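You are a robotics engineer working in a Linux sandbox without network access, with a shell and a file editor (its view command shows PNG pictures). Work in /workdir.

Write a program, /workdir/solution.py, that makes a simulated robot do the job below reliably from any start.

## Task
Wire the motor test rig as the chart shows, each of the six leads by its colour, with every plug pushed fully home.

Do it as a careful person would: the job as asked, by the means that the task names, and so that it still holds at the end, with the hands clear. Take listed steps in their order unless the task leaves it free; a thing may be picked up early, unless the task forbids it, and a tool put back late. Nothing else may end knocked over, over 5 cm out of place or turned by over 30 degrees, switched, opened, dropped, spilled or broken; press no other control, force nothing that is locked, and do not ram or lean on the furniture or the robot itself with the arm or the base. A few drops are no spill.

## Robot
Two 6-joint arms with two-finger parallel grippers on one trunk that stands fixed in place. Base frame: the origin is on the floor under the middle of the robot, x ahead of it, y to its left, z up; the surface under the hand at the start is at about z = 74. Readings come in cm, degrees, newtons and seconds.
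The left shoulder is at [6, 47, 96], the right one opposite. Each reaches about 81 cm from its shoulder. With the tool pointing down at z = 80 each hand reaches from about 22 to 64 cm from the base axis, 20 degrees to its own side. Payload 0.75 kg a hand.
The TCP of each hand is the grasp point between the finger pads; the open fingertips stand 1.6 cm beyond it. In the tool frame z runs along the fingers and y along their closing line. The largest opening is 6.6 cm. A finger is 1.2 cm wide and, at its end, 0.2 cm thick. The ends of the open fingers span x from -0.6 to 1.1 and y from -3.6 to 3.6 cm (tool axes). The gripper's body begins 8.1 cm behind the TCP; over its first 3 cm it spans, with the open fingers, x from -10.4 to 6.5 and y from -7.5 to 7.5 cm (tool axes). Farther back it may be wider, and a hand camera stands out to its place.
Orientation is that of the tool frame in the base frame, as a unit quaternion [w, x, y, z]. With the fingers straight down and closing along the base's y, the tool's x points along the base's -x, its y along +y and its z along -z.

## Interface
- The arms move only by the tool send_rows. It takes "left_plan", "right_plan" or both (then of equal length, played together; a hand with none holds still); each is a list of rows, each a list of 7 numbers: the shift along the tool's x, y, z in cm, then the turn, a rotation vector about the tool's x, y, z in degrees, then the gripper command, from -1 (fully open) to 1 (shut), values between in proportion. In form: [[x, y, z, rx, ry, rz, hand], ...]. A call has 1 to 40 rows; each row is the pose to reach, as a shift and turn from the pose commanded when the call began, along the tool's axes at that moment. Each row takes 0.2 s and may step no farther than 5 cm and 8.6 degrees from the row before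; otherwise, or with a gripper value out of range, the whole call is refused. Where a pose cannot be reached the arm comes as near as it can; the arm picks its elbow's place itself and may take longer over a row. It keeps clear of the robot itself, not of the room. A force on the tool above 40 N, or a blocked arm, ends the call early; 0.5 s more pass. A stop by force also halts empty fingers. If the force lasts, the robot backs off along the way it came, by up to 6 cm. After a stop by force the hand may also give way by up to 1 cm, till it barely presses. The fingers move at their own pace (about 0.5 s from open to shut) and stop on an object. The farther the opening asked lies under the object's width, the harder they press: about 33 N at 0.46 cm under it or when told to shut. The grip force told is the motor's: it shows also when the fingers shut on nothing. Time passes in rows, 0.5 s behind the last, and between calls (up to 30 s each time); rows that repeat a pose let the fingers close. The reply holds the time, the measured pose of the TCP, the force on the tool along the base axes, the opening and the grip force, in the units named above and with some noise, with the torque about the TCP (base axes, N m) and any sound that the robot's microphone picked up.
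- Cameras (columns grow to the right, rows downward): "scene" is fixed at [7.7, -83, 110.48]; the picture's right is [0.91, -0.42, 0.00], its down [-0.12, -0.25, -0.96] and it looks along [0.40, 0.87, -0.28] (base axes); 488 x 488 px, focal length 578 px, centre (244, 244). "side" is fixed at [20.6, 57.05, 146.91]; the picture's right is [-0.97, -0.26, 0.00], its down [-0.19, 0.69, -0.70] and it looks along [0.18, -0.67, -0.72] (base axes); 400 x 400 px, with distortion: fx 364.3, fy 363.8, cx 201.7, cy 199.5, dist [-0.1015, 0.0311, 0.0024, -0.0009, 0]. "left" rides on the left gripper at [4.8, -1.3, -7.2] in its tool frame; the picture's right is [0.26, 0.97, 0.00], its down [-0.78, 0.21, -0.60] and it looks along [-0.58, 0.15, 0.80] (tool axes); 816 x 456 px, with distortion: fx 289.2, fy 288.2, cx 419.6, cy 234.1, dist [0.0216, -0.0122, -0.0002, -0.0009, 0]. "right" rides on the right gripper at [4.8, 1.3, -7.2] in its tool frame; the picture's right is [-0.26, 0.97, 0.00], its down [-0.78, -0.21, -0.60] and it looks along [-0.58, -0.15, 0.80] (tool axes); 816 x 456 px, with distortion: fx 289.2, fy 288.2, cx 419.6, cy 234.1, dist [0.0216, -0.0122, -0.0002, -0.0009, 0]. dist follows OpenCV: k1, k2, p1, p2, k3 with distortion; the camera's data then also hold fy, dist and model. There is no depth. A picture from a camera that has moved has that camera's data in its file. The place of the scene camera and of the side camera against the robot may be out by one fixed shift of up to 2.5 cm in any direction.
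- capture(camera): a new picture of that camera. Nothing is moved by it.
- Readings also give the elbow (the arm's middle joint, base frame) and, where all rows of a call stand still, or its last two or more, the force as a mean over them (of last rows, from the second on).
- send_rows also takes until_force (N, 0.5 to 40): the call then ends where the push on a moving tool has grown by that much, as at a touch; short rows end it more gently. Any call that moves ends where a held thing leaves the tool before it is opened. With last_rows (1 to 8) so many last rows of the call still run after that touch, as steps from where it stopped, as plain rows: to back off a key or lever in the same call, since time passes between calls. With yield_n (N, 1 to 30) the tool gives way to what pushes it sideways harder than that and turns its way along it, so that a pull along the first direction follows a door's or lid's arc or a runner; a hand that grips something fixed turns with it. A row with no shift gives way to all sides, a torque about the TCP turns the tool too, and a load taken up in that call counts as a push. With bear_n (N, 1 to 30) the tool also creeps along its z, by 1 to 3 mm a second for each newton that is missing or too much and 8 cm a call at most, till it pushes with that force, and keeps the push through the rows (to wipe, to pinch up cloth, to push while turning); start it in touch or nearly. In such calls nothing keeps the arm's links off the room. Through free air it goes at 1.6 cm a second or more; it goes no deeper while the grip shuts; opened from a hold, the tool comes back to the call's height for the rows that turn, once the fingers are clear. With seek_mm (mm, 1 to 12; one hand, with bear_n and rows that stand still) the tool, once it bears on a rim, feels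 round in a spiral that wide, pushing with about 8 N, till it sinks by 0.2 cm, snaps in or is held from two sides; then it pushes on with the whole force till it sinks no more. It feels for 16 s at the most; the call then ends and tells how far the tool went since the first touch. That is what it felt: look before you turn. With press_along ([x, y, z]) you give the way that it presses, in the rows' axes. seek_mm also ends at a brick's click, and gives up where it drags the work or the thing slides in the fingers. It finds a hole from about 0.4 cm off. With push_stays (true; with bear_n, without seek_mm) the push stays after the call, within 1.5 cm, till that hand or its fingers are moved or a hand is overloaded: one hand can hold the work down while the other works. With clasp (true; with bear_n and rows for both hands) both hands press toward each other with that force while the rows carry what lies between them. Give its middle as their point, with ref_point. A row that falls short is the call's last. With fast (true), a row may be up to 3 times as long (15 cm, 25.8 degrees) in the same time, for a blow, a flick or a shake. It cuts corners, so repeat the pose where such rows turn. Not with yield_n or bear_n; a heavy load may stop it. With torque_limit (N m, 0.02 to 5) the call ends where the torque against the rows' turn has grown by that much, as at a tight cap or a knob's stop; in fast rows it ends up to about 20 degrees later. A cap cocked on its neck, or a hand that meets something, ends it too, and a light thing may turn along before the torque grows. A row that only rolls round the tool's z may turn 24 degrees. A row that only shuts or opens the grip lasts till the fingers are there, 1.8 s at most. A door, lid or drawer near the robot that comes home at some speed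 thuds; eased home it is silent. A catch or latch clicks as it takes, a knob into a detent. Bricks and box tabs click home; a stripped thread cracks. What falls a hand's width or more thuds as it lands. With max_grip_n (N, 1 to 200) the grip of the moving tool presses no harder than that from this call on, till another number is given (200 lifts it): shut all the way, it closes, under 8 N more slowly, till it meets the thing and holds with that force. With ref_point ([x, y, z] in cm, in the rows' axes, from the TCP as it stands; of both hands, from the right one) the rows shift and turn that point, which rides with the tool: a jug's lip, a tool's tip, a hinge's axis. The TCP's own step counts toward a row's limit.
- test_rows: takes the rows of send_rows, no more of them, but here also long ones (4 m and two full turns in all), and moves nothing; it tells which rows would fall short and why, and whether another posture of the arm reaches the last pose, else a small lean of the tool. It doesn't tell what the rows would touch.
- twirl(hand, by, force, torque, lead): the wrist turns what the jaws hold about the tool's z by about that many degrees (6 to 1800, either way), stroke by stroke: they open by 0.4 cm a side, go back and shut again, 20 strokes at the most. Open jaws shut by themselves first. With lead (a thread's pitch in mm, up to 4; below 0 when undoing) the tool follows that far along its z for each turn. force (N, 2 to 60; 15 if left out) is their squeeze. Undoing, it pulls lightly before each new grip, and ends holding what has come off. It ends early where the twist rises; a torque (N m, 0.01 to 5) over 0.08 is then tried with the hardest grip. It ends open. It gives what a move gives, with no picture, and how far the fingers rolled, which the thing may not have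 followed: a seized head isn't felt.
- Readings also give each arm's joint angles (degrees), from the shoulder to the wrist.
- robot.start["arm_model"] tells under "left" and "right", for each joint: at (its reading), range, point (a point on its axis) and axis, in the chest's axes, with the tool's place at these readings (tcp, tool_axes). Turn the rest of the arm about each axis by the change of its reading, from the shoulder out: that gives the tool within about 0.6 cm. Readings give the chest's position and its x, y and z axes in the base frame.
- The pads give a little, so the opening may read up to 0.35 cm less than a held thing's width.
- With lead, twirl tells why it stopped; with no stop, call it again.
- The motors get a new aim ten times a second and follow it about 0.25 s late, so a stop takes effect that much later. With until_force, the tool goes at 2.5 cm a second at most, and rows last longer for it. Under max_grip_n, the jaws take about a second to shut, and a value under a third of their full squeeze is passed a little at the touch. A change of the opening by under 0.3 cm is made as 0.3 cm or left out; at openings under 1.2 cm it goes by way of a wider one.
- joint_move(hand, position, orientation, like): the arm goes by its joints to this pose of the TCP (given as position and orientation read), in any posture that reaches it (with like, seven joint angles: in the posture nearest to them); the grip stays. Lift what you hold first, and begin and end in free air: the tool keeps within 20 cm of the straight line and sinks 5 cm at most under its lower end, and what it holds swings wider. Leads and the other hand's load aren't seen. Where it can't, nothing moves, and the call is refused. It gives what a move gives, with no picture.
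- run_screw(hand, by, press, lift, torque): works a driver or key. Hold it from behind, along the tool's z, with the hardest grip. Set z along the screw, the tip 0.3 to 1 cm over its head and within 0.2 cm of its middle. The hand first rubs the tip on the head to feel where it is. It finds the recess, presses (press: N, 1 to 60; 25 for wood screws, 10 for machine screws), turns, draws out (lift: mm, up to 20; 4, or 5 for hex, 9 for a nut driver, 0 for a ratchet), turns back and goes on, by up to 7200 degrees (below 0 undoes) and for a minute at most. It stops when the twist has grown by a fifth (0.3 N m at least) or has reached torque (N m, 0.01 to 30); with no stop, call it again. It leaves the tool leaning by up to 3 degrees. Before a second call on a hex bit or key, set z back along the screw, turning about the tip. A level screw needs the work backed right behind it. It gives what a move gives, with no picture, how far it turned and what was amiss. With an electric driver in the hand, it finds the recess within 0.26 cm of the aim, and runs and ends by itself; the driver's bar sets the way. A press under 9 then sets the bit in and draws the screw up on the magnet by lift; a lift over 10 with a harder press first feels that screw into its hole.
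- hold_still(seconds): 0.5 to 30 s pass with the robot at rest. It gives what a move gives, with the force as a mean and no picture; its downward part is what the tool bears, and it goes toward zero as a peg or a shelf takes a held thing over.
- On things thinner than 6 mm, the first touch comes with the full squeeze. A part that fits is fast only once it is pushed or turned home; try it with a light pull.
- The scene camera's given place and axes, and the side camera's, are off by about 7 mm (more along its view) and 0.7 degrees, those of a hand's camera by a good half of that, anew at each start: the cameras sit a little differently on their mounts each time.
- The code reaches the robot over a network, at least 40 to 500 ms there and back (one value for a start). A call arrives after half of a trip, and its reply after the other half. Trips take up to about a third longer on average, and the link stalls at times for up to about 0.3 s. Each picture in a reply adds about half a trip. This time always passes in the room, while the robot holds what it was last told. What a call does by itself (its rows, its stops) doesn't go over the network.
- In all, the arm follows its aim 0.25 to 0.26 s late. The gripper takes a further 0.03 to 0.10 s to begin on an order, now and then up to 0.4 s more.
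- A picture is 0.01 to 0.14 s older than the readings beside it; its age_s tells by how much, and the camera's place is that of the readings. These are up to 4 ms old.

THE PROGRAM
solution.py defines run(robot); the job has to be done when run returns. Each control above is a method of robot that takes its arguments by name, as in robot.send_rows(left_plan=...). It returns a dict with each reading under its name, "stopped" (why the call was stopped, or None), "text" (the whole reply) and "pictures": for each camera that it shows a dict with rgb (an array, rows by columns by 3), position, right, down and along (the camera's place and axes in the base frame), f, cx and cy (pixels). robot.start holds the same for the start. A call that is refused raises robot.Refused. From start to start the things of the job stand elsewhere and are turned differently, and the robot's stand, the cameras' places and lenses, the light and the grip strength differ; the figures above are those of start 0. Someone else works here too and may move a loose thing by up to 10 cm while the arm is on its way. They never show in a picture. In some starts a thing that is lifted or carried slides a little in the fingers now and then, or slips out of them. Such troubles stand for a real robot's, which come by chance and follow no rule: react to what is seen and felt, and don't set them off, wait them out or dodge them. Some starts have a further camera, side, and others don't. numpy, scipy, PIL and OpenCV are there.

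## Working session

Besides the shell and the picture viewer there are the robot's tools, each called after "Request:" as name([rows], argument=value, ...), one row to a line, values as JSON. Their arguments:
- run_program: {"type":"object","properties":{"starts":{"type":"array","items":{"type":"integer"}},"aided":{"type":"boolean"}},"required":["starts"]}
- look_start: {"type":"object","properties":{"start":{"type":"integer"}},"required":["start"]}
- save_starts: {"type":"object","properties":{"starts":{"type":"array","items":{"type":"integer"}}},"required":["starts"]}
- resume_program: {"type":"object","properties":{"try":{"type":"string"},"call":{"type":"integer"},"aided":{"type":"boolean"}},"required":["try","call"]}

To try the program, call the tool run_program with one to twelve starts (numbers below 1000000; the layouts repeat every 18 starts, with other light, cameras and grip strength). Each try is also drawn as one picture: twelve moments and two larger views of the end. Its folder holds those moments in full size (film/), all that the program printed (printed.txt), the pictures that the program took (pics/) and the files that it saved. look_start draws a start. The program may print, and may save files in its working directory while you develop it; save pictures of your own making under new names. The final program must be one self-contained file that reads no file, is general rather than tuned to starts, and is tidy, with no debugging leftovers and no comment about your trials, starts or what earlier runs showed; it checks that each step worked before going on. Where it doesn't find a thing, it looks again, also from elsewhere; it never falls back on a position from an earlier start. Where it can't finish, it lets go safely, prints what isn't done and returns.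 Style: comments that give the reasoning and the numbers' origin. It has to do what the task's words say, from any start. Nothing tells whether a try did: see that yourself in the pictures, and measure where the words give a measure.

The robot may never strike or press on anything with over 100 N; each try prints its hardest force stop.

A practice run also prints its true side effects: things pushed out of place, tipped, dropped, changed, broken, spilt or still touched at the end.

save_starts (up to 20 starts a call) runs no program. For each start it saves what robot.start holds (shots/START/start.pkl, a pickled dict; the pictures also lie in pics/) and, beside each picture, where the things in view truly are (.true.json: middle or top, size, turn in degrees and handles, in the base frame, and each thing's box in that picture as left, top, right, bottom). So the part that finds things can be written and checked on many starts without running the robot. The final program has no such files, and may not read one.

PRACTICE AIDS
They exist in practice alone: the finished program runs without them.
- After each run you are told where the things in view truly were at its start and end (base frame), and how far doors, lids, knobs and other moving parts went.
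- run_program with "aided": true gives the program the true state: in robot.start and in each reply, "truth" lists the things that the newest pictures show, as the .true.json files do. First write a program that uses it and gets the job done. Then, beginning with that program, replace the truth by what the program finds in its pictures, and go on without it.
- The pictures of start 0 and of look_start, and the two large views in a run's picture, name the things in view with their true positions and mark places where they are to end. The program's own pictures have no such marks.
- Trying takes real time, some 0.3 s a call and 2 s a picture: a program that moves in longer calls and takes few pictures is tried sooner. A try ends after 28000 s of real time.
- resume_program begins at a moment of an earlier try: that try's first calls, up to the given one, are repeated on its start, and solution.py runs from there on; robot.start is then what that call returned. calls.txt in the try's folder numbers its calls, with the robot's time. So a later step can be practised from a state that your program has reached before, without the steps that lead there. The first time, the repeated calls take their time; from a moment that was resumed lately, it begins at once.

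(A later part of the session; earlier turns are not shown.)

```bash
cd /workdir/dev; cat src/30_vision* src/40_hand* src/45_models*
```

```text
# ------------------------------------------------------------------ fitting solid models to pictures

class Solid:
    """A convex part: the hull of some points, grown by a radius.

    look says how its outline shows: EDGE as any change of colour, LINE as a thin light line, a colour
    direction as a step up along it towards the inside, and None if the part merely hides others.
    """

    def __init__(self, points, radius=0.0, look=EDGE, weight=1.0):
        self.points, self.radius, self.look, self.weight = np.array(points, float), radius, look, weight
        self.planes = None
        if np.linalg.matrix_rank(self.points - self.points[0], tol=1e-6) == 3:
            self.planes = np.unique(ConvexHull(self.points).equations.round(6), axis=0) - [0, 0, 0, radius]

    def outline(self, eye, step):
        """Points of the silhouette as seen from eye, with their outward normals."""
        rays = self.points - eye
        ahead = unit(unit(rays).mean(0))
        side = unit(np.cross(ahead, [0.31, 0.53, 0.79]))
        flat = rays @ np.c_[side, np.cross(ahead, side)] / np.maximum(rays @ ahead, 1e-3)[:, None]
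        order = cv2.convexHull((flat * 1e3).astype(np.float32), returnPoints=False)[:, 0]
        a, b = self.points[order], self.points[np.roll(order, -1)]
        normals = unit(np.cross(b - eye, a - eye))
        length = np.degrees(norm(np.cross(unit(a - eye), unit(b - eye)), axis=1))
        count = np.ceil(length / step - 0.25).astype(int).clip(0)
        which = np.repeat(np.arange(len(a)), count)
        share = (np.arange(len(which)) - np.repeat(np.cumsum(count) - count, count) + 0.5) / count[which]
        return a[which] + share[:, None] * (b - a)[which] + self.radius * normals[which], normals[which]

    def holds(self, points, margin=0.0):
        return (points @ self.planes[:, :3].T + self.planes[:, 3] < margin).all(1)

    def hides(self, eye, points, margin=0.0):
        """Which of the points lie behind or inside this part, grown by the margin."""
        if self.planes is None:
            return np.zeros(len(points), bool)
        outside = self.planes[:, :3] @ eye + self.planes[:, 3] - margin
        rate = (points - eye) @ self.planes[:, :3].T
        cross = -outside / np.where(np.abs(rate) < 1e-9, 1e-9, rate)
        enter = np.where(rate < 0, cross, 0).max(1)
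        return (enter < np.where(rate >= 0, cross, np.inf).min(1)) & (enter < 1)


def box(x, y, z, radius=0.0, **how):
    """A box with rounded edges, from its extent along each axis."""
    spans = [{low + radius, high - radius} if high > low else {low} for low, high in (x, y, z)]
    return Solid(list(itertools.product(*spans)), radius, **how)


def rod(axis, spans, centre=(0, 0, 0), **how):
    """A cylinder, cone or disc along an axis, from (place along it, radius) pairs."""
    angle = np.linspace(0, 2 * np.pi, 16, endpoint=False)
    rings = [np.c_[np.full(16, at), radius * np.cos(angle), radius * np.sin(angle)] for at, radius in spans]
    return Solid(np.roll(np.vstack(rings), axis, axis=1) + centre, **how)


class View:
    """A hand camera's picture, freed of distortion, with the joint angles and opening that go with it."""

    def __init__(self, picture, arm, joints, gap):
        self.arm, self.joints, self.gap = arm, joints, gap
        self.spots, self.matches = None, {}
        self.focal = np.array([picture["f"], picture.get("fy", picture["f"])], float)
        self.centre = np.array([picture["cx"], picture["cy"]], float)
        self.rgb = np.ascontiguousarray(picture["rgb"][..., :3])
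        self.size = self.rgb.shape[1::-1]
        lens = np.array([[self.focal[0], 0, self.centre[0]], [0, self.focal[1], self.centre[1]], [0, 0, 1]])
        maps = cv2.initUndistortRectifyMap(lens, np.array(picture.get("dist", np.zeros(5)), float), None, lens,
                                           self.size, cv2.CV_32FC1)
        self.rgb = cv2.remap(self.rgb, *maps, cv2.INTER_CUBIC, borderMode=cv2.BORDER_REPLICATE)
        self.refresh()

    def refresh(self):
        """Works out the camera's pose under the arm's present calibration."""
        self.tool = self.arm.forward(self.joints + self.arm.offsets)
        self.camera = self.tool @ self.arm.mount

    def from_tool(self):
        """The same picture with the tool's frame taken for the room's, in which a held thing stands still."""
        twin = copy.copy(self)
        twin.tool, twin.camera = np.eye(4), self.arm.mount
        return twin

    def pixels(self, local):
        return local[:, :2] / np.maximum(local[:, 2:], 1e-3) * self.focal + self.centre

    def project(self, points):
        return self.pixels(apply(inv(self.camera), points))

    def rays(self, pixels):
        return np.c_[(pixels - self.centre) / self.focal, np.ones(len(pixels))] @ self.camera[:3, :3].T

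    def on_level(self, pixels, height):
        rays = self.rays(pixels)
        return self.camera[:3, 3] + rays * (height - self.camera[2, 3]) / np.minimum(rays[:, 2:], -1e-3)

    def colours(self, pixels):
        grid = (pixels if pixels.ndim == 3 else pixels[None]).astype(np.float32)
        out = cv2.remap(self.rgb, grid, None, cv2.INTER_LINEAR, borderMode=cv2.BORDER_REPLICATE)
        return out.reshape(*pixels.shape[:-1], 3).astype(np.float32)

    def inside(self, pixels, border=4):
        return ((pixels > border) & (pixels < np.array(self.size) - 1 - border)).all(-1)

    def shows(self, points, margin=0.15):
        """Which points of the room are in the picture and not behind the fingers."""
        seen = self.inside(self.project(points))
        local, eye = apply(inv(self.tool), points), self.arm.mount[:3, 3]
        for side in (1, -1):
            mirror, shift = np.array([1, side, 1]), np.array([0, self.gap / 2, 0])
            for part in FINGER:
                seen &= ~part.hides(eye * mirror - shift, local * mirror - shift, margin)
        return seen


def edge_offsets(view, pixels, normals, looks, reach):
    """For each outline point, how many pixels outward the picture has its edge, and that edge's contrast."""
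    steps = np.arange(-reach - 1.5, reach + 1.6, 0.5)
    line = pixels[:, None] + steps[:, None] * normals[:, None]
    along = normals[:, None, ::-1] * [1, -1]
    profile = sum(view.colours(line + k * along) for k in (-1, 0, 1)) / 3
    profile = gaussian_filter1d(profile, 1.0 + reach / 8, axis=1)
    slope = profile[:, :-4] - profile[:, 4:]
    grey = profile.mean(2)
    response = np.einsum("nsc,nc->ns", slope, looks[:, :3])
    response += looks[:, 3:4] * norm(slope, axis=2) / np.sqrt(3)
    response += looks[:, 4:5] * (2 * grey[:, 2:-2] - grey[:, :-4] - grey[:, 4:]) * 2
    before, here, after, steps = response[:, :-2], response[:, 1:-1], response[:, 2:], steps[3:-3]
    # Of the peaks, a near and fairly strong one beats a far and somewhat stronger one.
    merit = np.where((here >= before) & (here > after), np.sqrt(here.clip(0)), 0) * np.exp(-0.7 * (steps / reach) ** 2)
    best = np.arange(len(pixels)), merit.argmax(1)
    bend = np.minimum(before[best] + after[best] - 2 * here[best], -1e-6)
    return steps[best[1]] + 0.25 * (before[best] - after[best]) / bend, np.where(merit[best] > 0, here[best], 0)


def visible_outline(view, solids, frame, step=0.6, fingers=True):
    """The outline points of a model that the view can see: points and normals in the model's frame, and their parts."""
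    eye = apply(inv(frame), view.camera[:3, 3])
    shown = [k for k, solid in enumerate(solids) if solid.look is not None]
    pieces = [solids[k].outline(eye, step) for k in shown]
    points, normals = (np.vstack([piece[k] for piece in pieces]) for k in (0, 1))
    owner = np.repeat(shown, [len(piece[0]) for piece in pieces])
    # Tested a little outside the outline and in front of it, so that the surface a part sits on does not hide it.
    probe = points + 0.05 * normals + 0.12 * unit(eye - points)
    keep = view.shows(apply(frame, points)) if fingers else view.inside(view.project(apply(frame, points)))
    for k, solid in enumerate(solids):
        keep &= (owner == k) | ~solid.hides(eye, probe)
    return points[keep], normals[keep], owner[keep]


def edge_rows(view, solids, frame, reach, **how):
    """Compares a model's outline with a picture.

    Gives for each outline point how its pixel moves with a nudge of the model, how far off the
    picture's edge is, how much it should count and which part it belongs to.
    """
    points, normals, owner = visible_outline(view, solids, frame, **how)
    if not len(points):
        return np.zeros((0, 6)), np.zeros(0), np.zeros(0), owner
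    to_camera = inv(view.camera) @ frame
    local, across = apply(to_camera, points), normals @ to_camera[:2, :3].T
    looks = np.array([solid.look or (0,) * 5 for solid in solids], float)[owner]
    offset, contrast = edge_offsets(view, view.pixels(local), unit(across), looks, reach)
    scale = view.focal[0] / (local[:, 2] * norm(across, axis=1))
    motion = scale[:, None] * np.c_[normals, np.radians(np.cross(points, normals))]
    # Steps of under 4 grey levels are grain; from 15 on an edge counts in full.
    weight = ((contrast - 4) / 11).clip(0, 1) * np.array([solid.weight for solid in solids])[owner]
    return motion, offset, weight, owner


class Fit(NamedTuple):
    frame: np.ndarray
    share: float        # the share of the visible outline that lies on an edge of the picture
    count: int          # the number of visible outline points
    spread: np.ndarray  # what is left of the uncertainty, as a standard deviation of each of the six nudges


def fit_model(views, solids, frame, sigma, reaches=(6, 4, 3, 2, 2), prior=None, **how):
    """Moves a model until its outline lies on the edges of the pictures.

    solids is a list of parts, or a function that gives one for a view. sigma says how far the pose may
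    stray from the prior along and about each of its own axes.
    """
    prior = frame if prior is None else prior
    stiffness = np.diag(1 / np.square(sigma))
    for reach in reaches:
        rows = [edge_rows(view, solids(view) if callable(solids) else solids, frame, reach, **how) for view in views]
        motion, offset, weight = (np.concatenate([row[k] for row in rows]) for k in range(3))
        step, back, left = np.zeros(6), between(frame, prior), offset
        for _ in range(4):
            # Neighbouring points share their errors, so each is trusted to no better than a pixel.
            robust = weight / (1 + (left / (0.3 * reach)) ** 2) ** 2 / max(1, 0.3 * reach) ** 2
            normal = motion.T @ (robust[:, None] * motion) + stiffness
            step = np.linalg.solve(normal, motion.T @ (robust * offset) + stiffness @ back)
            left = offset - motion @ step
        frame = nudged(frame, step)
    share = float(np.sum((weight > 0.15) * np.exp(-0.5 * left ** 2)) / max(len(left), 1))
    return Fit(frame, share, len(left), np.sqrt(np.diag(inv(normal))))
# ------------------------------------------------------------------ the hand and its calibration

# The finger on the +y side in the tool's frame, with the jaws shut (measured from the hand camera's pictures).
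# These hulls cover it generously and tell what it hides: the wedge, the round knuckle and the root.
FINGER = [
    Solid([(-0.14, 0, 1.66), (0.87, 0, 1.68), (-0.14, 0.2, 1.66), (0.85, 0.2, 1.68), (-2.96, 0.78, -6),
           (2.0, 0.6, -4.2), (2.06, 2.9, -4.5), (-2.4, 3.2, -6)], look=None),
    rod(1, [(0.62, 1.15), (3.5, 1.15)], (1.75, 0, -4.95), look=None),
    box((-3.0, 2.0), (0.78, 3.9), (-8.0, -5.6), look=None),
]
# The three straight edges that always stand out against the background: front, tip and back.
FINGER_EDGES = np.array([[(-0.22, 0.016, 1.41), (-2.31, 0.597, -4.25)],
                         [(-0.09, -0.008, 1.65), (0.81, 0.003, 1.675)],
                         [(0.854, 0.245, 1.57), (1.344, 1.32, -0.89)]])


def finger_edges(view):
    shift = [0, view.gap / 2, 0]
    return [Solid((edge + shift) * [1, side, 1]) for edge in FINGER_EDGES for side in (1, -1)]


def calibrate_mount(arm, views):
    """Finds where the camera sits on the tool from the fingers' edges; tells whether they were found."""
    for view in views:
        view.camera = arm.given_mount
    # The stated error of a hand camera is about 4 mm and 0.4 degrees, up to 40 pixels at the fingers.
    starts = [pose([x, y, 0]) for x in (-0.4, 0, 0.4) for y in (-0.5, 0, 0.5)]
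    fits = [fit_model(views, finger_edges, start, [0.5, 0.5, 0.5, 0.6, 0.6, 0.6], (16, 10, 6, 3, 2),
                      prior=np.eye(4), fingers=False, step=1.0) for start in starts]
    best = max(fits, key=lambda fit: fit.share)
    arm.mount = arm.seen_mount = inv(best.frame) @ arm.given_mount
    for view in views:
        view.refresh()
    return best.share > 0.6


def keypoints(view):
    """Directions (in the camera's axes) and descriptors of the distinct spots outside the fingers."""
    if view.spots is None:
        grey = cv2.cvtColor(view.rgb, cv2.COLOR_RGB2GRAY)
        grey = (255 * (grey / 255) ** 0.7).astype(np.uint8)
        found, described = cv2.SIFT_create(1500, contrastThreshold=0.025).detectAndCompute(grey, None)
        # SIFT doubles the picture first, which shifts its results by a quarter pixel.
        pixels = np.array([spot.pt for spot in found]).reshape(-1, 2) - 0.25
        described = np.zeros((0, 128), np.float32) if described is None else described
        free = view.shows(view.camera[:3, 3] + 30 * view.rays(pixels), 0.25)
        view.spots = ((pixels[free] - view.centre) / view.focal,
                      np.sqrt(described[free] / (described[free].sum(1, keepdims=True) + 1e-9)))
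    return view.spots


def matched_spots(first, second):
    """The spots that two pictures share, checked for being consistent with some camera motion."""
    if second not in first.matches:
        (here, looks), (there, others) = keypoints(first), keypoints(second)
        first.matches[second] = np.zeros((0, 4))
        if min(len(here), len(there)) >= 15:
            likeness = looks @ others.T
            top = np.argsort(-likeness, axis=1)[:, :2]
            nearest, runner_up = (2 - 2 * np.take_along_axis(likeness, top, 1)).T
            mutual = likeness.argmax(0)[top[:, 0]] == np.arange(len(here))
            pairs = np.c_[here, there[top[:, 0]]][mutual & (nearest < 0.75 ** 2 * runner_up)]
            if len(pairs) >= 15:
                _, good = cv2.findEssentialMat(pairs[:, :2], pairs[:, 2:], np.eye(3), cv2.RANSAC, 0.999,
                                               1 / first.focal[0])
                if good is not None and good.sum() >= 12:
                    first.matches[second] = pairs[good[:, 0] > 0]
    return first.matches[second]


def calibrate_joints(arms, views):
    """Finds the joint offsets under which the rays to matched spots meet; gives the median miss in pixels."""
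    pairs = [(i, j, matched_spots(views[i], views[j])) for i, j in itertools.combinations(range(len(views)), 2)
             if 3 < norm(views[i].camera[:3, 3] - views[j].camera[:3, 3]) < 32]
    pairs = [(i, j, spots[::len(spots) // 60 + 1]) for i, j, spots in pairs if len(spots)]
    if len(pairs) < len(views):
        return np.inf
    first, second = (np.concatenate([np.full(len(pair[2]), pair[k]) for pair in pairs]) for k in (0, 1))
    spots = np.vstack([pair[2] for pair in pairs])
    here, there = np.c_[spots[:, :2], np.ones(len(spots))], np.c_[spots[:, 2:], np.ones(len(spots))]
    # The wrist's offsets reach several degrees; the mount is known from the fingers to about 0.4 mm and 0.2 degrees.
    sigma = np.tile([1.5, 1.5, 1.5, 5, 5, 5, 0.02, 0.02, 0.03, 0.1, 0.1, 0.1], len(arms))

    def misses(values):
        for arm, own in zip(arms, (values * sigma).reshape(-1, 12)):
            arm.offsets, arm.mount = own[:6], pose(own[6:9], rot(own[9:])) @ arm.seen_mount
        for view in views:
            view.refresh()
        cameras = np.array([view.camera for view in views])
        axes_a, axes_b = cameras[first, :3, :3], cameras[second, :3, :3]
        ray_a, ray_b = np.einsum("nij,nj->ni", axes_a, here), np.einsum("nij,nj->ni", axes_b, there)
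        base = cameras[second, :3, 3] - cameras[first, :3, 3]
        plane_a, plane_b = np.cross(base, ray_a), np.cross(base, ray_b)
        slopes = np.c_[np.einsum("ni,nij->nj", plane_a, axes_b[:, :, :2]),
                       np.einsum("ni,nij->nj", plane_b, axes_a[:, :, :2])]
        return views[0].focal[0] * (plane_a * ray_b).sum(1) / norm(slopes, axis=1)

    values = np.concatenate([np.r_[arm.offsets, np.zeros(6)] for arm in arms]) / sigma
    for tolerance in (30, 20, 10, 6, 4, 2, 1, 1, 0.6, 0.6, 0.6):
        miss = misses(values)
        slope = np.array([(misses(values + 1e-3 * step) - miss) / 1e-3 for step in np.eye(len(values))]).T
        # Each spot enters many pairs, so a single match is trusted to only four times the tolerance.
        weight = 1 / (1 + (miss / tolerance) ** 2) ** 2 / (4 * tolerance) ** 2
        values = values - np.linalg.solve(slope.T @ (weight[:, None] * slope) + np.eye(len(values)),
                                          slope.T @ (weight * miss) + values)
    return float(np.median(np.abs(misses(values))))
# ------------------------------------------------------------------ the things of the job
# All sizes were measured by fitting these shapes to calibrated pictures.

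BODY = 2.6      # length of a plug's body; a plug's frame lies in the body's front face, with x towards the tip
RELIEF = 1.0    # length of the strain relief behind the body
SOCKET_HEIGHT = 3.9


class Lead(NamedTuple):
    name: str
    look: tuple     # how its colour stands out
    contrast: float  # how far, as the logarithm of a ratio of colours; about two thirds of what is usual
    body: tuple     # half the width and half the height of a plug's body
    tip: tuple      # length and radius of a pin, or length, half width and half height of a tongue
    port: float     # its socket on the driver, to the left of the driver's middle
    device: str     # the unit that it goes to

    def solids(self):
        (wide, high), (length, *section) = self.body, self.tip
        # The metal tips mirror their surroundings, so their edges count for less.
        if len(section) == 1:
            tip = rod(0, [(-0.1, section[0]), (length - 0.05, section[0])], weight=0.5)
        else:
            tip = box((-0.1, length), (-section[0], section[0]), (-section[1], section[1]), 0.02)
        return [box((0.02 - BODY, -0.01), (-wide, wide), (-high, high), 0.21, look=self.look), tip,
                rod(0, [(0.05 - BODY, 0.42), (-BODY - RELIEF, 0.27)], look=self.look),
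                rod(0, [(0.05 - BODY - RELIEF, 0.2), (-BODY - RELIEF - 1, 0.2)], look=None)]


# The chart: each colour, its socket on the driver and the unit at its other end.
LEADS = [
    Lead("red", (0.6, -0.3, -0.3, 0, 0), 0.6, (0.84, 0.59), (0.8, 0.59, 0.25), 9.0, "X motor"),
    Lead("green", (-0.7, 1.0, -0.3, 0, 0), 0.25, (0.84, 0.59), (0.8, 0.59, 0.25), 5.4, "Y motor"),
    Lead("blue", (-0.6, -0.1, 0.7, 0, 0), 0.35, (0.84, 0.59), (0.8, 0.59, 0.25), 1.8, "Z motor"),
    Lead("yellow", (0.3, 0.3, -0.6, 0, 0), 0.7, (0.64, 0.64), (1.4, 0.17), -1.8, "probe"),
    Lead("white", LIGHT, 0.3, (0.84, 0.59), (0.9, 0.6, 0.225), -5.4, "jog unit"),
    Lead("black", DARK, 0.55, (0.64, 0.64), (0.9, 0.26), -9.0, "supply"),
]


def casing(depth, half_width, height, radius):
    """A unit's box and the tab by which it is screwed down; the frame lies at the foot of its front, x inward."""
    return [box((0, depth), (-half_width, half_width), (0, height), radius), box((-1.6, 0.1), (-1.2, 1.2), (0, 0.17))]


def mouth(y, *size, x=0.0, look=LINE):
    """A socket's rim: round, with one size, or oblong, with two."""
    if len(size) == 1:
        return rod(0, [(x, size[0])], (0, y, SOCKET_HEIGHT), look=look)
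    return box((x, x), (y - size[0], y + size[0]), (SOCKET_HEIGHT - size[1], SOCKET_HEIGHT + size[1]), look=look)


MOTOR = casing(5.5, 2.73, 2.54, 0.15) + [
    box((-0.045, 1.35), (-1.2, 1.2), (2.54, 5.05), 0.08, look=LIGHT), mouth(0, 0.685, 0.322, x=-0.045, look=DARK),
    box((1.85, 5.34), (-2.05, 2.05), (2.54, 7.38), 0.2)]
UNITS = {
    "Y motor": MOTOR, "X motor": MOTOR, "Z motor": MOTOR,
    "driver": casing(8.9, 11.42, 7.3, 0.15) + [mouth(y, 0.7, 0.34) for y in (9.0, 5.4, 1.8)]
    + [mouth(-1.8, 0.25), mouth(-5.4, 0.7, 0.32), mouth(-9.0, 0.354)],
    "probe": casing(5.0, 2.46, 6.85, 0.25) + [mouth(0, 0.26), rod(2, [(7.68, 1.69), (8.27, 1.69)], (2.55, 0, 0))],
    "jog unit": casing(8.0, 3.49, 6.93, 0.24) + [mouth(0, 0.7, 0.32), rod(2, [(6.93, 2.74), (7.19, 2.74)], (4.06, 0, 0)),
                                                 rod(2, [(7.19, 2.07), (8.69, 2.07)], (4.06, 0, 0))],
    "supply": casing(9.8, 3.92, 6.87, 0.2) + [mouth(0, 0.35)],
}
# Where each unit stands along the row, to the left of the driver's middle.
ROW = {"Y motor": 33.5, "X motor": 25.5, "Z motor": 17.5, "driver": 0, "probe": -17, "jog unit": -25.5, "supply": -35.5}
```

```bash
cd /workdir/dev; cat src/50_motion* src/55_survey*
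```

```text
# ------------------------------------------------------------------ moving an arm

class Link:
    """The robot, its latest readings, which both arms share, and how many snaps have been heard."""

    def __init__(self, robot):
        self.robot, self.reply, self.snaps = robot, robot.start, 0


class Arm(Kinematics):
    """Moves the true tool, as against the read one, to poses in the base frame.

    Friction makes each joint trail its command by about PLAY degrees in the way it last moved, around a
    sag that gravity sets. The command is put ahead by that much, and the sag is learnt from each move.
    """

    PLAY = np.array([0.1, 0.78, 0.4, 0.3, 0.25, 0.2])
    STIFFNESS = np.array([57, 200, 260, 44, 70, 9])  # N m per radian, measured against the fixed rig

    def __init__(self, hand, link):
        super().__init__(hand, link.reply)
        self.link, self.grip = link, -1.0
        self.command = read_pose(link.reply, hand)
        self.sag = np.array([0, 0.4, -0.1, 0.2, 0.1, 0])

    @property
    def joints(self):
        return self.inverse(read_pose(self.link.reply, self.hand))

    @property
    def tool(self):
        return self.forward(self.joints + self.offsets)

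    @property
    def gap(self):
        return self.link.reply[self.hand + "_finger_gap"]

    def look(self):
        return self.view(self.link.robot.capture(camera=self.hand)["pictures"][self.hand], self.gap)

    def send(self, commands, grip):
        """Plays commanded poses as rows, split so that no step is longer than a row may be; tells whether all ran."""
        steps, link = [], self.link
        for before, after in zip([self.command] + commands, commands):
            twist = between(before, after)
            parts = int(max(norm(twist[:3]) / 4.8, norm(twist[3:]) / 8.2)) + 1
            steps += [nudged(before, twist * (k + 1) / parts) for k in range(parts)]
        for first in range(0, len(steps), 40):
            rows = [[*map(float, between(self.command, step)), float(grip)] for step in steps[first:first + 40]]
            link.reply = link.robot.send_rows(**{self.hand + "_plan": rows})
            link.snaps += "snap" in str(link.reply.get("heard"))
            self.command, self.grip = steps[first + len(rows) - 1], grip
            if link.reply["stopped"]:
                note("  STOP", link.robot.n, link.reply["stopped"][:200])
                self.command = reached = read_pose(link.reply, self.hand)
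                if "row's line" in link.reply["stopped"]:
                    self.command = min(steps, key=lambda step: norm(step[:3, 3] - reached[:3, 3]))
                return False
        return True

    def move(self, *targets, gap=None, stride=3.5, rest=0, free=True):
        """Goes through the poses on straight lines; tells whether it got there without a stop.

        Nothing is learnt from a move that is not free, as it may end on the table.
        """
        joints, commands = self.joints, []
        lead, travel = wrapped(self.inverse(self.command) - joints).clip(-2, 2), np.zeros(6)
        for before, after in zip([self.tool, *targets], targets):
            twist = between(before, after)
            parts = int(max(norm(twist[:3]) / stride, norm(twist[3:]) / 7)) + 1
            for k in range(parts):
                step = wrapped(self.inverse(nudged(before, twist * (k + 1) / parts)) - self.offsets - joints)
                travel = np.where(step * travel > 0, travel + step, step)
                # A joint that has hardly anywhere to go keeps the lead that it has.
                lead = lead + (np.abs(travel) / 0.15).clip(0, 1) * (np.sign(step) * self.PLAY - self.sag - lead)
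                joints = joints + step
                commands.append(self.forward(joints + lead))
        arrived = self.send(commands + commands[-1:] * rest, self.grip if gap is None else 1 - gap / 3.3)
        miss = wrapped(self.joints - joints)
        if np.abs(miss).max() > 2 and free: note("  MISS", self.link.robot.n, miss)
        if arrived and free and np.abs(miss).max() < 3:
            self.sag = (self.sag + np.where(np.abs(travel) > 0.15, 0.5, 0) * miss.clip(-1, 1)).clip(-1.5, 1.5)
        return arrived

    def swing(self, start, end):
        """Poses on a straight line between two, turned so that the wrist's joints move evenly and it stays bent."""
        first, last = self.inverse(start), self.inverse(end)
        tools = []
        for share in np.linspace(0, 1, 2 + int(np.abs(last - first).max() / 12))[1:]:
            position, joints = start[:3, 3] + share * (end - start)[:3, 3], first + share * (last - first)
            for _ in range(4):
                tool = pose(position, self.forward(joints)[:3, :3])
                joints[:3] += 0.5 * (self.inverse(tool) - joints)[:3]
            tools.append(tool)
        return tools[:-1] + [end]

    def lean(self, point, force):
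        """How far each joint's command must lie ahead for a point that rides with the tool to exert a force."""
        joints = self.joints + self.offsets
        here = apply(self.forward(joints), point)
        levers = np.array([apply(self.forward(joints + step), point) - here for step in 0.1 * np.eye(6)]) / np.radians(0.1)
        return np.degrees(levers @ force / 100 / self.STIFFNESS)

    def settle(self, target, point, within, tries):
        """Corrects until a point that rides with the tool is where the target pose puts it, along the base's axes."""
        for _ in range(tries):
            miss = apply(self.tool, point) - apply(target, point)
            if (np.abs(miss) < within).all() and norm(between(self.tool, target)[3:]) < 1.5:
                return
            self.move(target)

    def set_gap(self, gap):
        self.send([self.command], 1 - gap / 3.3)


class Rail:
    """Moves a held plug's tip along a socket's axis; depths count inward from the socket's face.

    The commands depend on the wanted depth and force alone, so the arm repeats a stroke to within 0.3 mm,
    and what one stroke misses by can be taken off the next.
    """

    def __init__(self, arm, home, held, length):
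        self.arm, self.home, self.held, self.length = arm, home, held, length
        self.trim, self.force = np.zeros(3), 0.0

    @property
    def tip(self):
        return apply(inv(self.home) @ self.arm.tool @ self.held, [self.length, 0, 0])

    def tool(self, depth, height=0.0):
        return self.home @ pose(self.trim + [depth - self.length, 0, height]) @ inv(self.held)

    def command(self, depth, way=1, force=0.0):
        """The commanded pose that brings the tip to a depth, going in (way 1) or out (-1), and presses there."""
        arm = self.arm
        joints = arm.inverse(self.tool(depth))
        rate = wrapped(joints - arm.inverse(self.tool(depth - 1)))
        along, across = (arm.lean(self.held[:3, 3], self.home[:3, k]) for k in (0, 1))
        # The arm counts as blocked once the soft waist trails by about 8.5 degrees. What would need more
        # than 7.3 is pushed straight away from the shoulder instead, and the socket's wall takes the rest.
        excess = force * along[0] - np.clip(force * along[0], -7.3, 7.3)
        lean = force * along - excess / across[0] * across
        return arm.forward(joints - arm.offsets + way * (rate / 0.15).clip(-1, 1) * arm.PLAY - arm.sag + lean)

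    def line_up(self, aside):
        """Repeats the last of the approach until it ends just short of the face, this far off the axis."""
        for _ in range(5):
            back = [self.command(depth, -1) for depth in (-0.9, -1.5, -1.5)]
            if not self.arm.send(back + [self.command(depth) for depth in np.linspace(-1.4, -0.15, 6)], 1):
                return False
            miss = self.tip - [-0.15, *aside]
            note("    stroke", miss, "trim", self.trim)
            if (np.abs(miss) < [0.2, 0.05, 0.05]).all() or norm(miss) > 2:
                break
            self.trim -= 0.9 * miss
        return norm(miss[1:]) < 0.2

    def press(self, depth, force):
        """Goes on to a depth while the force changes smoothly, and stays there for a moment."""
        depths = np.linspace(min(self.tip[0] + 0.2, depth), depth, 4)
        ramp = [self.command(at, 1, now) for at, now in zip(depths, np.linspace(self.force, force, 4))]
        done = self.arm.send(ramp + ramp[-1:], 1)
        self.force = force if done else 0.0
        note("    press", force, between(self.home, self.arm.tool @ self.held @ pose([self.length, 0, 0])), self.arm.link.reply[self.arm.hand + "_wrist_force"], self.arm.link.reply.get("heard") or "", self.arm.link.robot.n)
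        return done

    def push_home(self):
        """Presses ever harder as long as the tip is in the socket; tells whether the plug was heard to snap in."""
        link, snaps = self.arm.link, self.arm.link.snaps
        going = self.tip[0] > 0.3 or self.press(0.55, 8)
        for force in (14, 20, 26, 32, 40):
            # Against the face, the arm's give alone reads as up to 0.4 cm of depth.
            if not going or link.snaps > snaps or force > 14 and self.tip[0] < 0.42:
                break
            going = self.press(self.length + 0.1, force)
        if self.force:
            self.press(self.tip[0] - 0.1, 0)
        return link.snaps > snaps

    def withdraw(self):
        """Draws the tip out, with a light pull if need be; tells whether it came."""
        for depth in (-1.5, -3.0):
            self.arm.send([self.command(at, -1) for at in np.linspace(self.tip[0], depth, 4)], 1)
            note("    withdraw", self.tip)
            if self.tip[0] < 0.1:
                return True
        self.press(self.tip[0], 0)
        return False
# ------------------------------------------------------------------ the first look round

def tool_pose(position, heading=0.0, pitch=0.0, roll=0.0):
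    """The tool with its fingers down, closing across the heading, and swung forward by the pitch."""
    return pose(position, rot([0, 0, heading]) @ rot([roll, 0, 0]) @ rot([0, -pitch, 0]) @ np.diag([-1.0, 1, -1]))


def parked(arm):
    return tool_pose([30, 40 * arm.side, 100], 0, -10)


# Place, heading, pitch, roll and opening of the left hand, mirrored for the right one. They stay well
# above the leads and short of the rig, and bend every joint both ways so that its offset shows.
SURVEY = [
    (35, 38, 90, 0, -15, 0, 1.3), (36, 30, 88, -30, 0, 0, 3.6), (41, 38, 85, 10, 15, 0, 6.6),
    (34, 30, 94, 20, 5, 8, 6.6), (41, 26, 84, 15, 30, -8, 6.6), (33, 18, 93, 0, -15, 0, 6.6),
    (40, 16, 88, -30, 20, 10, 6.6), (41, 10, 84, 20, 35, 0, 6.6), (34, 6, 92, -10, 0, -10, 6.6),
    (40, 2, 84, 5, 38, 0, 6.6), (37, -2, 87, -25, 25, 0, 6.6),
]


def look_round(arm, shift):
    views = []
    for x, y, z, heading, pitch, roll, gap in SURVEY:
        arm.move(pose(shift) @ tool_pose([x, y * arm.side, z], heading * arm.side, pitch, roll * arm.side), gap=gap, rest=2)
        views.append(arm.look())
    arm.move(parked(arm))
    return views
```

```bash
cd /workdir/dev; cat src/60_find* src/70_plan*
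```

```text
# ------------------------------------------------------------------ finding the rig and the plugs

CELL = 0.2    # the side of a cell in maps of the table
STRIDE = 0.5  # the step in which a cable is followed


def map_points(low, high, height):
    """The points of a level map between two corners, indexed by x and y."""
    x, y = (np.arange(a, b, CELL) for a, b in zip(low, high))
    return np.stack(np.meshgrid(x, y, [height], indexing="ij"), -1)[:, :, 0]


def shades(view, points, blocked=None):
    """A picture laid on a map, as the logarithm of each colour over the table's, and how much each cell counts."""
    flat = points.reshape(-1, 3)
    rays = flat - view.camera[:3, 3]
    seen = (unit(rays)[:, 2] < -0.3) & (norm(rays, axis=1) < 50) & view.inside(view.project(flat))
    seen[seen] = view.shows(flat[seen])
    seen = seen.reshape(points.shape[:2]) & (True if blocked is None else ~blocked)
    colours = view.colours(view.project(flat).reshape(*seen.shape, 2))
    if seen.sum() < 400:
        return 0 * colours, 0.0 * seen
    colours[~seen] = table = np.median(colours[seen], axis=0)
    if blocked is not None:
        # With the rig left out, most of any 7 cm square is bare table, which evens out the shadows.
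        table = cv2.medianBlur(colours.astype(np.uint8), 35)
    steepness = (-rays[:, 2] / norm(rays, axis=1) ** 2).reshape(seen.shape)
    return np.log((colours + 8) / (table + 8.0)), seen * steepness ** 2


def turned_template(shape, reach, heading):
    """Samples a function of a thing's own x and y on map cells, with the thing turned to the heading."""
    x, y = np.meshgrid(*[np.arange(-int(r / CELL), int(r / CELL) + 1) * CELL for r in reach], indexing="ij")
    cosine, sine = np.cos(np.radians(heading)), np.sin(np.radians(heading))
    kernel = shape(cosine * x + sine * y, cosine * y - sine * x)
    return (kernel / np.abs(kernel[kernel > 0]).sum()).astype(np.float32)


def rig_template(x, y):
    """Positive just inside the units' fronts and negative on the table before and between them."""
    inside = sum(np.abs(y - place) < UNITS[name][0].points[:, 1].max() for name, place in ROW.items()) * (x > 0)
    band = (np.abs(x) < 2) & (y > -43) & (y < 40)
    return band * (inside - inside[band].mean())


def find_rig(views):
    """The frame of each unit, from where the row stands dark against the table; None if it is not seen."""
    points = map_points((38, -75), (72, 65), TABLE)
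    laid = [shades(view, points) for view in views]
    dark = sum(weight * (-shade.min(2) / 0.5).clip(0, 1) for shade, weight in laid) / (sum(w for _, w in laid) + 1e-9)
    headings = np.arange(-12, 12.1, 0.75)
    scores = np.array([cv2.filter2D(dark.astype(np.float32), -1, turned_template(rig_template, (12, 44), heading),
                                    borderType=cv2.BORDER_CONSTANT) for heading in headings])
    turn, *cell = np.unravel_index(scores.argmax(), scores.shape)
    if scores.max() < 0.3:
        return None
    row = flat_pose(points[tuple(cell)], headings[turn])
    whole = [Solid(part.points + [0, place, 0], part.radius, part.look) for name, place in ROW.items()
             for part in UNITS[name]]
    fit = fit_model(views[::2], whole, row, [1, 1, 0.5, 0.5, 0.5, 2], (10, 6, 4, 3), step=1.5)
    return {name: fit.frame @ pose([0, place, 0]) for name, place in ROW.items()} if fit.share > 0.3 else None


def placed(solids, frame):
    """The same parts in the frame's parent, where they only hide things."""
    return [Solid(apply(frame, part.points), part.radius, None) for part in solids]


def likeness(shade, lead):
    """From 0 to 1: whether the colours that are strong in the lead stand above those that are weak in it."""
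    look = np.array(lead.look[:3])
    strong = shade[..., look > 0].min(-1) if (look > 0).any() else 0
    weak = shade[..., look < 0].max(-1) if (look < 0).any() else 0
    lead_over = (strong - weak).astype(np.float32)
    # Measured against the strongest spot within a centimetre, which keeps a thing apart from its own shadow.
    peak = np.maximum(cv2.dilate(cv2.blur(lead_over, (2, 2)), np.ones((11, 11))), lead.contrast)
    return ((lead_over / peak - 0.5) / 0.3).clip(0, 1)


class TableMap:
    """Where each lead's colour lies on the table in front of the rig, as some pictures show it."""

    def __init__(self, views, row, hiders):
        self.views, self.level = views, row[2, 3]
        sides = [view.camera[1, 3] for view in views]
        self.points = map_points((row[0, 3] - 34, min(sides) - 24), (row[0, 3] + 4, max(sides) + 24), self.level + 0.7)
        flat, total, self.weight = self.points.reshape(-1, 3), 0, 1e-12
        for view in views:
            eye = view.camera[:3, 3]
            ground = eye + (flat - eye) * (eye[2] - self.level) / (eye[2] - flat[:, 2:])
            depth, along = apply(inv(row), ground)[:, :2].T
            # The table's free part ends 33 cm before the row and 50 cm to either side of the driver.
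            blocked = (depth > -0.3) | (depth < -33) | (np.abs(along) > 50)
            near = ~blocked & (depth > -7)
            for part in hiders:
                blocked[near] |= part.hides(eye, ground[near], 0.3)
            shade, weight = shades(view, self.points, blocked.reshape(self.points.shape[:2]))
            # Contact shadows pass for the black lead; only what is darker still counts as being in the way.
            darkest = ((-shade.max(2) - 0.65) / 0.25).clip(0, 1)
            total = total + weight * np.array([likeness(shade, lead) for lead in LEADS] + [darkest])
            self.weight = self.weight + weight
        *colours, darkest = (total / self.weight).astype(np.float32)
        self.colour = dict(zip(LEADS, colours))
        self.solid = {lead: np.minimum(darkest, colour) if lead.look == DARK else colour
                      for lead, colour in self.colour.items()}

    def at(self, layer, points):
        cells = (points[..., :2] - self.points[0, 0, :2]) / CELL
        return map_coordinates(layer, np.moveaxis(cells, -1, 0), order=1)

    def covered(self, frame, x, y, leads=LEADS, unseen=0.0):
        """How many square cm of a rectangle in a level frame the leads cover."""
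        points = apply(frame, map_points((x[0], y[0]), (x[1] + 1e-6, y[1] + 1e-6), 0))
        taken = np.max([self.at(self.solid[lead], points) for lead in leads], axis=0)
        return np.where(self.at(self.weight, points) > 1e-9, taken, unseen).sum() * CELL ** 2

    def trace(self, lead, plug):
        """Follows the cable back from a plug; gives level frames along it, STRIDE apart and facing the plug."""
        frames = [flat_pose(apply(plug, [-BODY - RELIEF / 2, 0, 0]), heading_of(plug))]
        probe = np.array([[(-back, side, 0) for back in np.arange(0.3, 1.6, 0.2)] for side in (0, 0.45, -0.45)])
        while len(frames) < 16:
            turned = [frames[-1] @ flat_pose((0, 0, 0), turn) for turn in (0, 4, -4, 8, -8, 13, -13, 19, -19, 26, -26)]
            match = [self.at(self.colour[lead], apply(frame, probe)).mean(1) @ [1, -0.4, -0.4] for frame in turned]
            if max(match) < 0.25:
                break
            frames.append(turned[np.argmax(match)] @ pose([-STRIDE, 0, 0]))
        return frames

    def plugs(self, lead, most=2):
        """The fits of the loose plugs of a lead, best first."""
        def shape(x, y):
            body = (np.abs(x) < BODY / 2) & (np.abs(y) < lead.body[0])
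            tail = (x <= -BODY / 2) & (x > -BODY / 2 - 2) & (np.abs(y) < 0.3)
            rim = (np.abs(x) < BODY / 2 + 0.3) & (np.abs(y) < lead.body[0] + 0.3) | (x < 0) & (np.abs(y) < 0.6)
            around = (x > -BODY / 2 - 2) & (x < BODY / 2 + 1.2) & (np.abs(y) < lead.body[0] + 0.9) & ~rim
            return body * (0.3 + np.abs(y) / lead.body[0]) + 0.6 * tail - 0.4 * around

        headings = np.arange(0, 360, 15)
        scores = np.array([cv2.filter2D(self.colour[lead], -1, turned_template(shape, (3.6, 3.6), heading),
                                        borderType=cv2.BORDER_CONSTANT) for heading in headings])
        found = []
        for _ in range(most + 2):
            turn, *cell = np.unravel_index(scores.argmax(), scores.shape)
            if scores.max() < 0.3:
                break
            middle = self.points[tuple(cell)] - [0, 0, 0.1]
            fit = self.fit_plug(lead, middle, headings[turn])
            if fit.share > 0.52 and all(norm(middle_of(fit.frame) - middle_of(other.frame)) > 1.1 for other in found):
                found.append(fit)
            if sum(fit.share > 0.68 for fit in found) >= most:
                break
            scores[:, norm(self.points - middle, axis=2) < 1.5] = 0
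        return sorted(found, key=lambda fit: -fit.share)[:most]

    def fit_plug(self, lead, middle, heading):
        """Tries a plug pointing either way and lying flat, askew or on its side."""
        views = [view for view in self.views if view.shows(middle + [(0.8, 0, 0), (-0.8, 0, 0)], 0.4).all()]
        views = sorted(views, key=lambda view: norm(view.camera[:3, 3] - middle))
        views = [view for view in views if view.arm is views[0].arm][:3]
        if not views:
            return Fit(np.eye(4), 0.0, 0, np.ones(6))
        reach = 0.4 * views[0].focal[0] / norm(views[0].camera[:3, 3] - middle)
        solids, fits = lead.solids(), []
        for roll in (0, 30, -30, 60, -60, 90) if len(lead.tip) == 3 else (0, 45):
            rest = lead.body[0] * abs(np.sin(np.radians(roll))) + lead.body[1] * np.cos(np.radians(roll))
            for turn in (0, 180):
                start = pose([*middle[:2], self.level + min(rest, 0.9)], rot([0, 0, heading + turn]) @ rot([roll, 0, 0]))
                fits.append(fit_model(views, solids, start @ pose([BODY / 2, 0, 0]), [0.6, 0.6, 0.2, 8, 4, 12],
                                      (max(reach, 6), max(0.6 * reach, 4), 3, 2, 2)))
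            if max(fit.share for fit in fits) > 0.62:
                break
        best = max(fits, key=lambda fit: fit.share * min(1, fit.count / 40))
        return best._replace(frame=uprighted(best.frame, lead))


def roll_of(plug):
    return np.degrees(np.arctan2(plug[2, 1], plug[2, 2]))


def on_its_side(plug, lead):
    return len(lead.tip) == 3 and abs(roll_of(plug)) > 30


def uprighted(plug, lead):
    """Of the frames that show the same shape, the one that is rolled least."""
    period = 180 if len(lead.tip) == 3 else 90
    return plug @ pose(rotation=rot([-period * np.round(roll_of(plug) / period), 0, 0]))


def middle_of(plug):
    return apply(plug, [-BODY / 2, 0, 0])
# ------------------------------------------------------------------ planning

# The gripper's body with the camera, from the robot's description.
PALM = box((-10.4, 7.0), (-7.5, 7.5), (-12, -8.1), look=None)


class Socket(NamedTuple):
    lead: Lead
    unit: str

    def frame(self, units):
        """Where the plug's frame lies once it is home."""
        if self.unit == "driver":
            return units[self.unit] @ pose([0, self.lead.port, SOCKET_HEIGHT])
        return units[self.unit] @ pose([-0.045 if UNITS[self.unit] is MOTOR else 0, 0, SOCKET_HEIGHT])


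SOCKETS = [Socket(lead, name) for lead in LEADS for name in ("driver", lead.device)]


def fingertips(pitch):
    """The tool in a level frame that lies between the pads, at the height of their lowest corner."""
    axes = tool_pose((0, 0, 0), 0, pitch)[:3, :3]
    lowest = min((axes @ [x, 0, 1.67])[2] for x in (-0.14, 0.86))
    return pose([-(axes @ [0.35, 0, 1.2])[0], 0, -lowest], axes)


def hold(pitch, back=1.45):
    """The tool in a plug's frame, with the fingertips 4 mm below its axis and that far behind its front."""
    return pose([-back, 0, -0.4]) @ fingertips(pitch)


def raised(frame, by):
    return pose([0, 0, by]) @ frame


def lookout(tool):
    """Behind and above a pose at a socket and tipped down, so that a held plug is seen against the table."""
    return pose(tool[:3, 3] + [-10, 0, 2.5], tool[:3, :3] @ rot([0, 15, 0]))


def within_reach(arm, tool):
    """Whether the arm gets there short of being straight, and clear of the wrist's singular posture."""
    joints, spare = arm.inverse(tool), np.array([12, 4, 4, 12, 12, 12])  # the wrist's readings may be far off
    return (arm.slack(tool) > 1.8 and joints[4] > 16 and abs(joints[3]) < 110
            and (joints > arm.limits[:, 0] + spare).all() and (joints < arm.limits[:, 1] - spare).all())


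def clear_of_rig(tool, row, gap):
    """Whether the hand stays before the units or above them, and short of the chart behind them."""
    edge = np.linspace(FINGER_EDGES[0, 0], FINGER_EDGES[0, 1], 8)
    finger = np.vstack([edge, FINGER[0].points, FINGER[2].points]) + [0, gap / 2, 0]
    depth, _, height = apply(inv(row) @ tool, np.vstack([PALM.points, finger, finger * [1, -1, 1]])).T
    # The casings are up to 7.4 cm high; set back by a centimetre, knobs and flags reach 10.5 cm.
    return bool(((depth < -0.15) | (height > 7.8) & (depth < 0.9) | (height > 11.5) & (depth < 8.5)).all())


def touches(tool, gap, points, margin):
    local = apply(inv(tool), points)
    mirrored = np.c_[local[:, 0], np.abs(local[:, 1]) - gap / 2, local[:, 2]]
    return PALM.holds(local, margin).any() or any(part.holds(mirrored, margin).any() for part in FINGER)


class Grasp(NamedTuple):
    """A place at which to take a loose plug, by its body or by the cable behind it."""
    lead: Lead
    plug: np.ndarray
    back: float       # how far behind the plug's front
    site: np.ndarray  # the frame of the fingertips there
    opening: float
    risk: float       # how many square cm of other leads lie under or between the fingertips
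    covered: bool     # whether another lead lies across it farther forward

    @property
    def by_body(self):
        return self.back < BODY


class Way(NamedTuple):
    """Takes a plug to a socket, or to a spot on the table if one is given."""
    cost: float
    grasp: Grasp
    arm: Arm
    pitch: float
    socket: Socket
    spot: np.ndarray = None


class Bench:
    """What is known of the rig and the leads, and what can be done with them."""

    def __init__(self, arms, units):
        self.arms, self.units, self.row = arms, units, units["driver"]
        self.table = self.row[2, 3] - 0.05  # the casings' rounded feet make the fit end this much too high
        self.loose, self.plugged, self.map = {}, set(), None
        self.failed_grasps, self.setbacks, self.chance = [], Counter(), np.random.default_rng(0)

    def open_sockets(self, lead):
        return [socket for socket in SOCKETS if socket.lead is lead and socket not in self.plugged]

    def plugged_parts(self, but=None):
        return [part for socket in SOCKETS if socket in self.plugged and socket != but
                for part in placed(socket.lead.solids(), socket.frame(self.units))]

    def chart(self, views):
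        tabs = [part for name, frame in self.units.items() for part in placed(UNITS[name][1:2], frame)]
        self.map = TableMap(views, raised(self.row, -0.05), tabs + self.plugged_parts())

    def doubt(self, lead):
        """A random extra cost that grows with the failures, so that the next attempt is a different one."""
        return 3 * self.chance.random() * self.setbacks[lead]

    def grasps(self, lead, plug):
        middle, others = middle_of(plug), [other for other in LEADS if other is not lead]
        # Level whatever the plug's roll, as the jaws square it up, and 2 mm above the table.
        level = flat_pose([*middle[:2], max(self.table + 0.2, middle[2] - 0.6)], heading_of(plug))
        places = [(back, level @ pose([BODY / 2 - back, 0, 0]), lead.body[0], spare)
                  for back in (1.45, 1.0, 2.0) for spare in (0.5, 0.3)]
        # The cable is only 4 mm thick, so for it the fingertips go down on to the table.
        places += [(BODY + RELIEF / 2 + k * STRIDE, raised(frame, self.table - frame[2, 3]), 0.4 if k < 2 else 0.2, 0.45)
                   for k, frame in enumerate(self.map.trace(lead, plug))]
        for back, site, half, spare in places:
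            if BODY < back < BODY + RELIEF:
                continue
            # The pads are 1.5 cm long where they meet a plug, and a fingertip is 2 mm thick.
            outer = half + spare + 0.35
            risk = self.map.covered(site, (-0.9, 0.9), (-outer, outer), others)
            risk += sum(self.map.covered(site, (-0.9, 0.9), sides, [lead])
                        for sides in ((half + 0.5, outer), (-outer, -half - 0.5)))
            risk += 0.3 * sum(abs(grasp.back - back) < 0.3 and norm(grasp.plug[:3, 3] - plug[:3, 3]) < 1
                              for grasp in self.failed_grasps)
            covered = min(self.map.covered(level, (BODY / 2 - back, BODY / 2 + lead.tip[0] + 0.4), sides, others)
                          for sides in ((0.9, 1.5), (-1.5, -0.9))) > 0.1
            yield Grasp(lead, plug, back, site, 2 * (half + spare), risk, covered)

    def can_reach(self, arm, tool, gap):
        taken = np.array([apply(socket.frame(self.units), [-back, 0, 0]) for socket in self.plugged
                          for back in (0.7, 2, 3.3)]).reshape(-1, 3)
        return (within_reach(arm, tool) and within_reach(arm, raised(tool, 8)) and clear_of_rig(tool, self.row, gap)
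                and not touches(tool, gap, taken, 0.8))

    def givers(self, socket, back=1.45):
        """The (cost, arm, pitch) with which a socket can be entered; a nearly straight arm is hard to aim."""
        tools = [(arm, pitch, socket.frame(self.units) @ hold(pitch, back)) for arm in self.arms
                 for pitch in range(10, 50, 5)]
        return [(abs(pitch - 30) / 5 + max(0, 8 - arm.slack(tool)), arm, pitch) for arm, pitch, tool in tools
                if within_reach(arm, tool) and within_reach(arm, lookout(tool)) and clear_of_rig(tool, self.row, 2.7)]

    def direct(self, grasps, socket):
        """The best way for a plug straight to a socket, or None."""
        ways = [Way(cost + 4 * abs(grasp.back - 1.45) + 30 * grasp.risk - 5 * grasp.opening + self.doubt(socket.lead),
                    grasp, arm, pitch, socket)
                for grasp in grasps if grasp.by_body and grasp.risk < 0.12 and not on_its_side(grasp.plug, grasp.lead)
                for cost, arm, pitch in self.givers(socket, grasp.back)
                if self.can_reach(arm, grasp.site @ fingertips(pitch), grasp.opening)]
        return min(ways, key=lambda way: way.cost, default=None)

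    def spots(self, plug, socket):
        """Places on the table from which a plug could go straight to the socket, the nearest and barest first."""
        lead, givers = socket.lead, self.givers(socket)
        anchors = [other.frame(self.units)[:3, 3] for other in self.plugged if other.lead is lead]
        spots = [flat_pose([*apply(self.row, [depth, along, 0])[:2], self.table + lead.body[1]], heading_of(self.row))
                 for depth in np.arange(-6, -20, -1.5) for along in np.arange(-42, 42.1, 1.0)]
        # The cable is 40 cm long and needs some of that for its bends.
        costs = [(norm(spot[:3, 3] - plug[:3, 3]) + 0.25 * norm(spot[:3, 3] - socket.frame(self.units)[:3, 3])
                  + 6 * self.map.covered(spot, (-BODY - 1, 1), (-2, 2), unseen=0.15)
                  + 1.5 * self.map.covered(spot, (-BODY - 3, 2.5), (-3, 3), unseen=0.15) + self.doubt(lead), spot)
                 for spot in spots if all(norm(spot[:3, 3] - anchor) < 31 for anchor in anchors)]
        for cost, spot in sorted(costs, key=lambda pair: pair[0]):
            # The cable may turn the plug and pull it aside a little when it is let go.
            astray = [spot @ flat_pose([0, 1.5 * side, 0], 15 * turn) for side in (1, -1) for turn in (1, -1)]
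            if all(any(self.can_reach(arm, frame @ hold(pitch), 2.7) for _, arm, pitch in givers) for frame in astray):
                yield cost, spot

    def staging(self, grasps, socket):
        """The best way for a plug to a spot from which it can go on to the socket, or None."""
        def demerit(grasp):
            return 40 * grasp.risk + (abs(grasp.back - 1.45) - grasp.opening if grasp.by_body else grasp.back)

        for grasp in sorted(grasps, key=demerit):
            takers = [(arm, pitch) for pitch in ((20, 10, 30, 0, 40) if grasp.by_body else (10, 0, 20, 30, 40))
                      for arm in self.arms if self.can_reach(arm, grasp.site @ fingertips(pitch), grasp.opening)]
            for cost, spot in itertools.islice(self.spots(grasp.plug, socket), 60 if takers else 0):
                for arm, pitch in takers:
                    if self.can_reach(arm, spot @ hold(pitch, grasp.back), grasp.opening):
                        return Way(cost + demerit(grasp), grasp, arm, pitch, socket, spot)
        return None

    def next_way(self, lead):
        """What to do next with a lead: straight into a socket if possible, and with its two plugs going the nearer ways."""
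        sockets, plugs = self.open_sockets(lead), self.loose[lead]
        grasps = [list(self.grasps(lead, plug)) for plug in plugs]

        def carry(k, socket):
            pairs = [(plugs[k], socket)] + list(zip(plugs[:k] + plugs[k + 1:], set(sockets) - {socket}))
            return sum(norm(plug[:3, 3] - goal.frame(self.units)[:3, 3]) ** 2 for plug, goal in pairs) / 20

        pairs = list(itertools.product(range(len(plugs)), sockets))
        for plan in (self.direct, self.staging):
            ways = [way._replace(cost=way.cost + carry(k, socket)) for k, socket in pairs
                    for way in [plan(grasps[k], socket)] if way]
            if ways:
                return min(ways, key=lambda way: way.cost)
        return None
```

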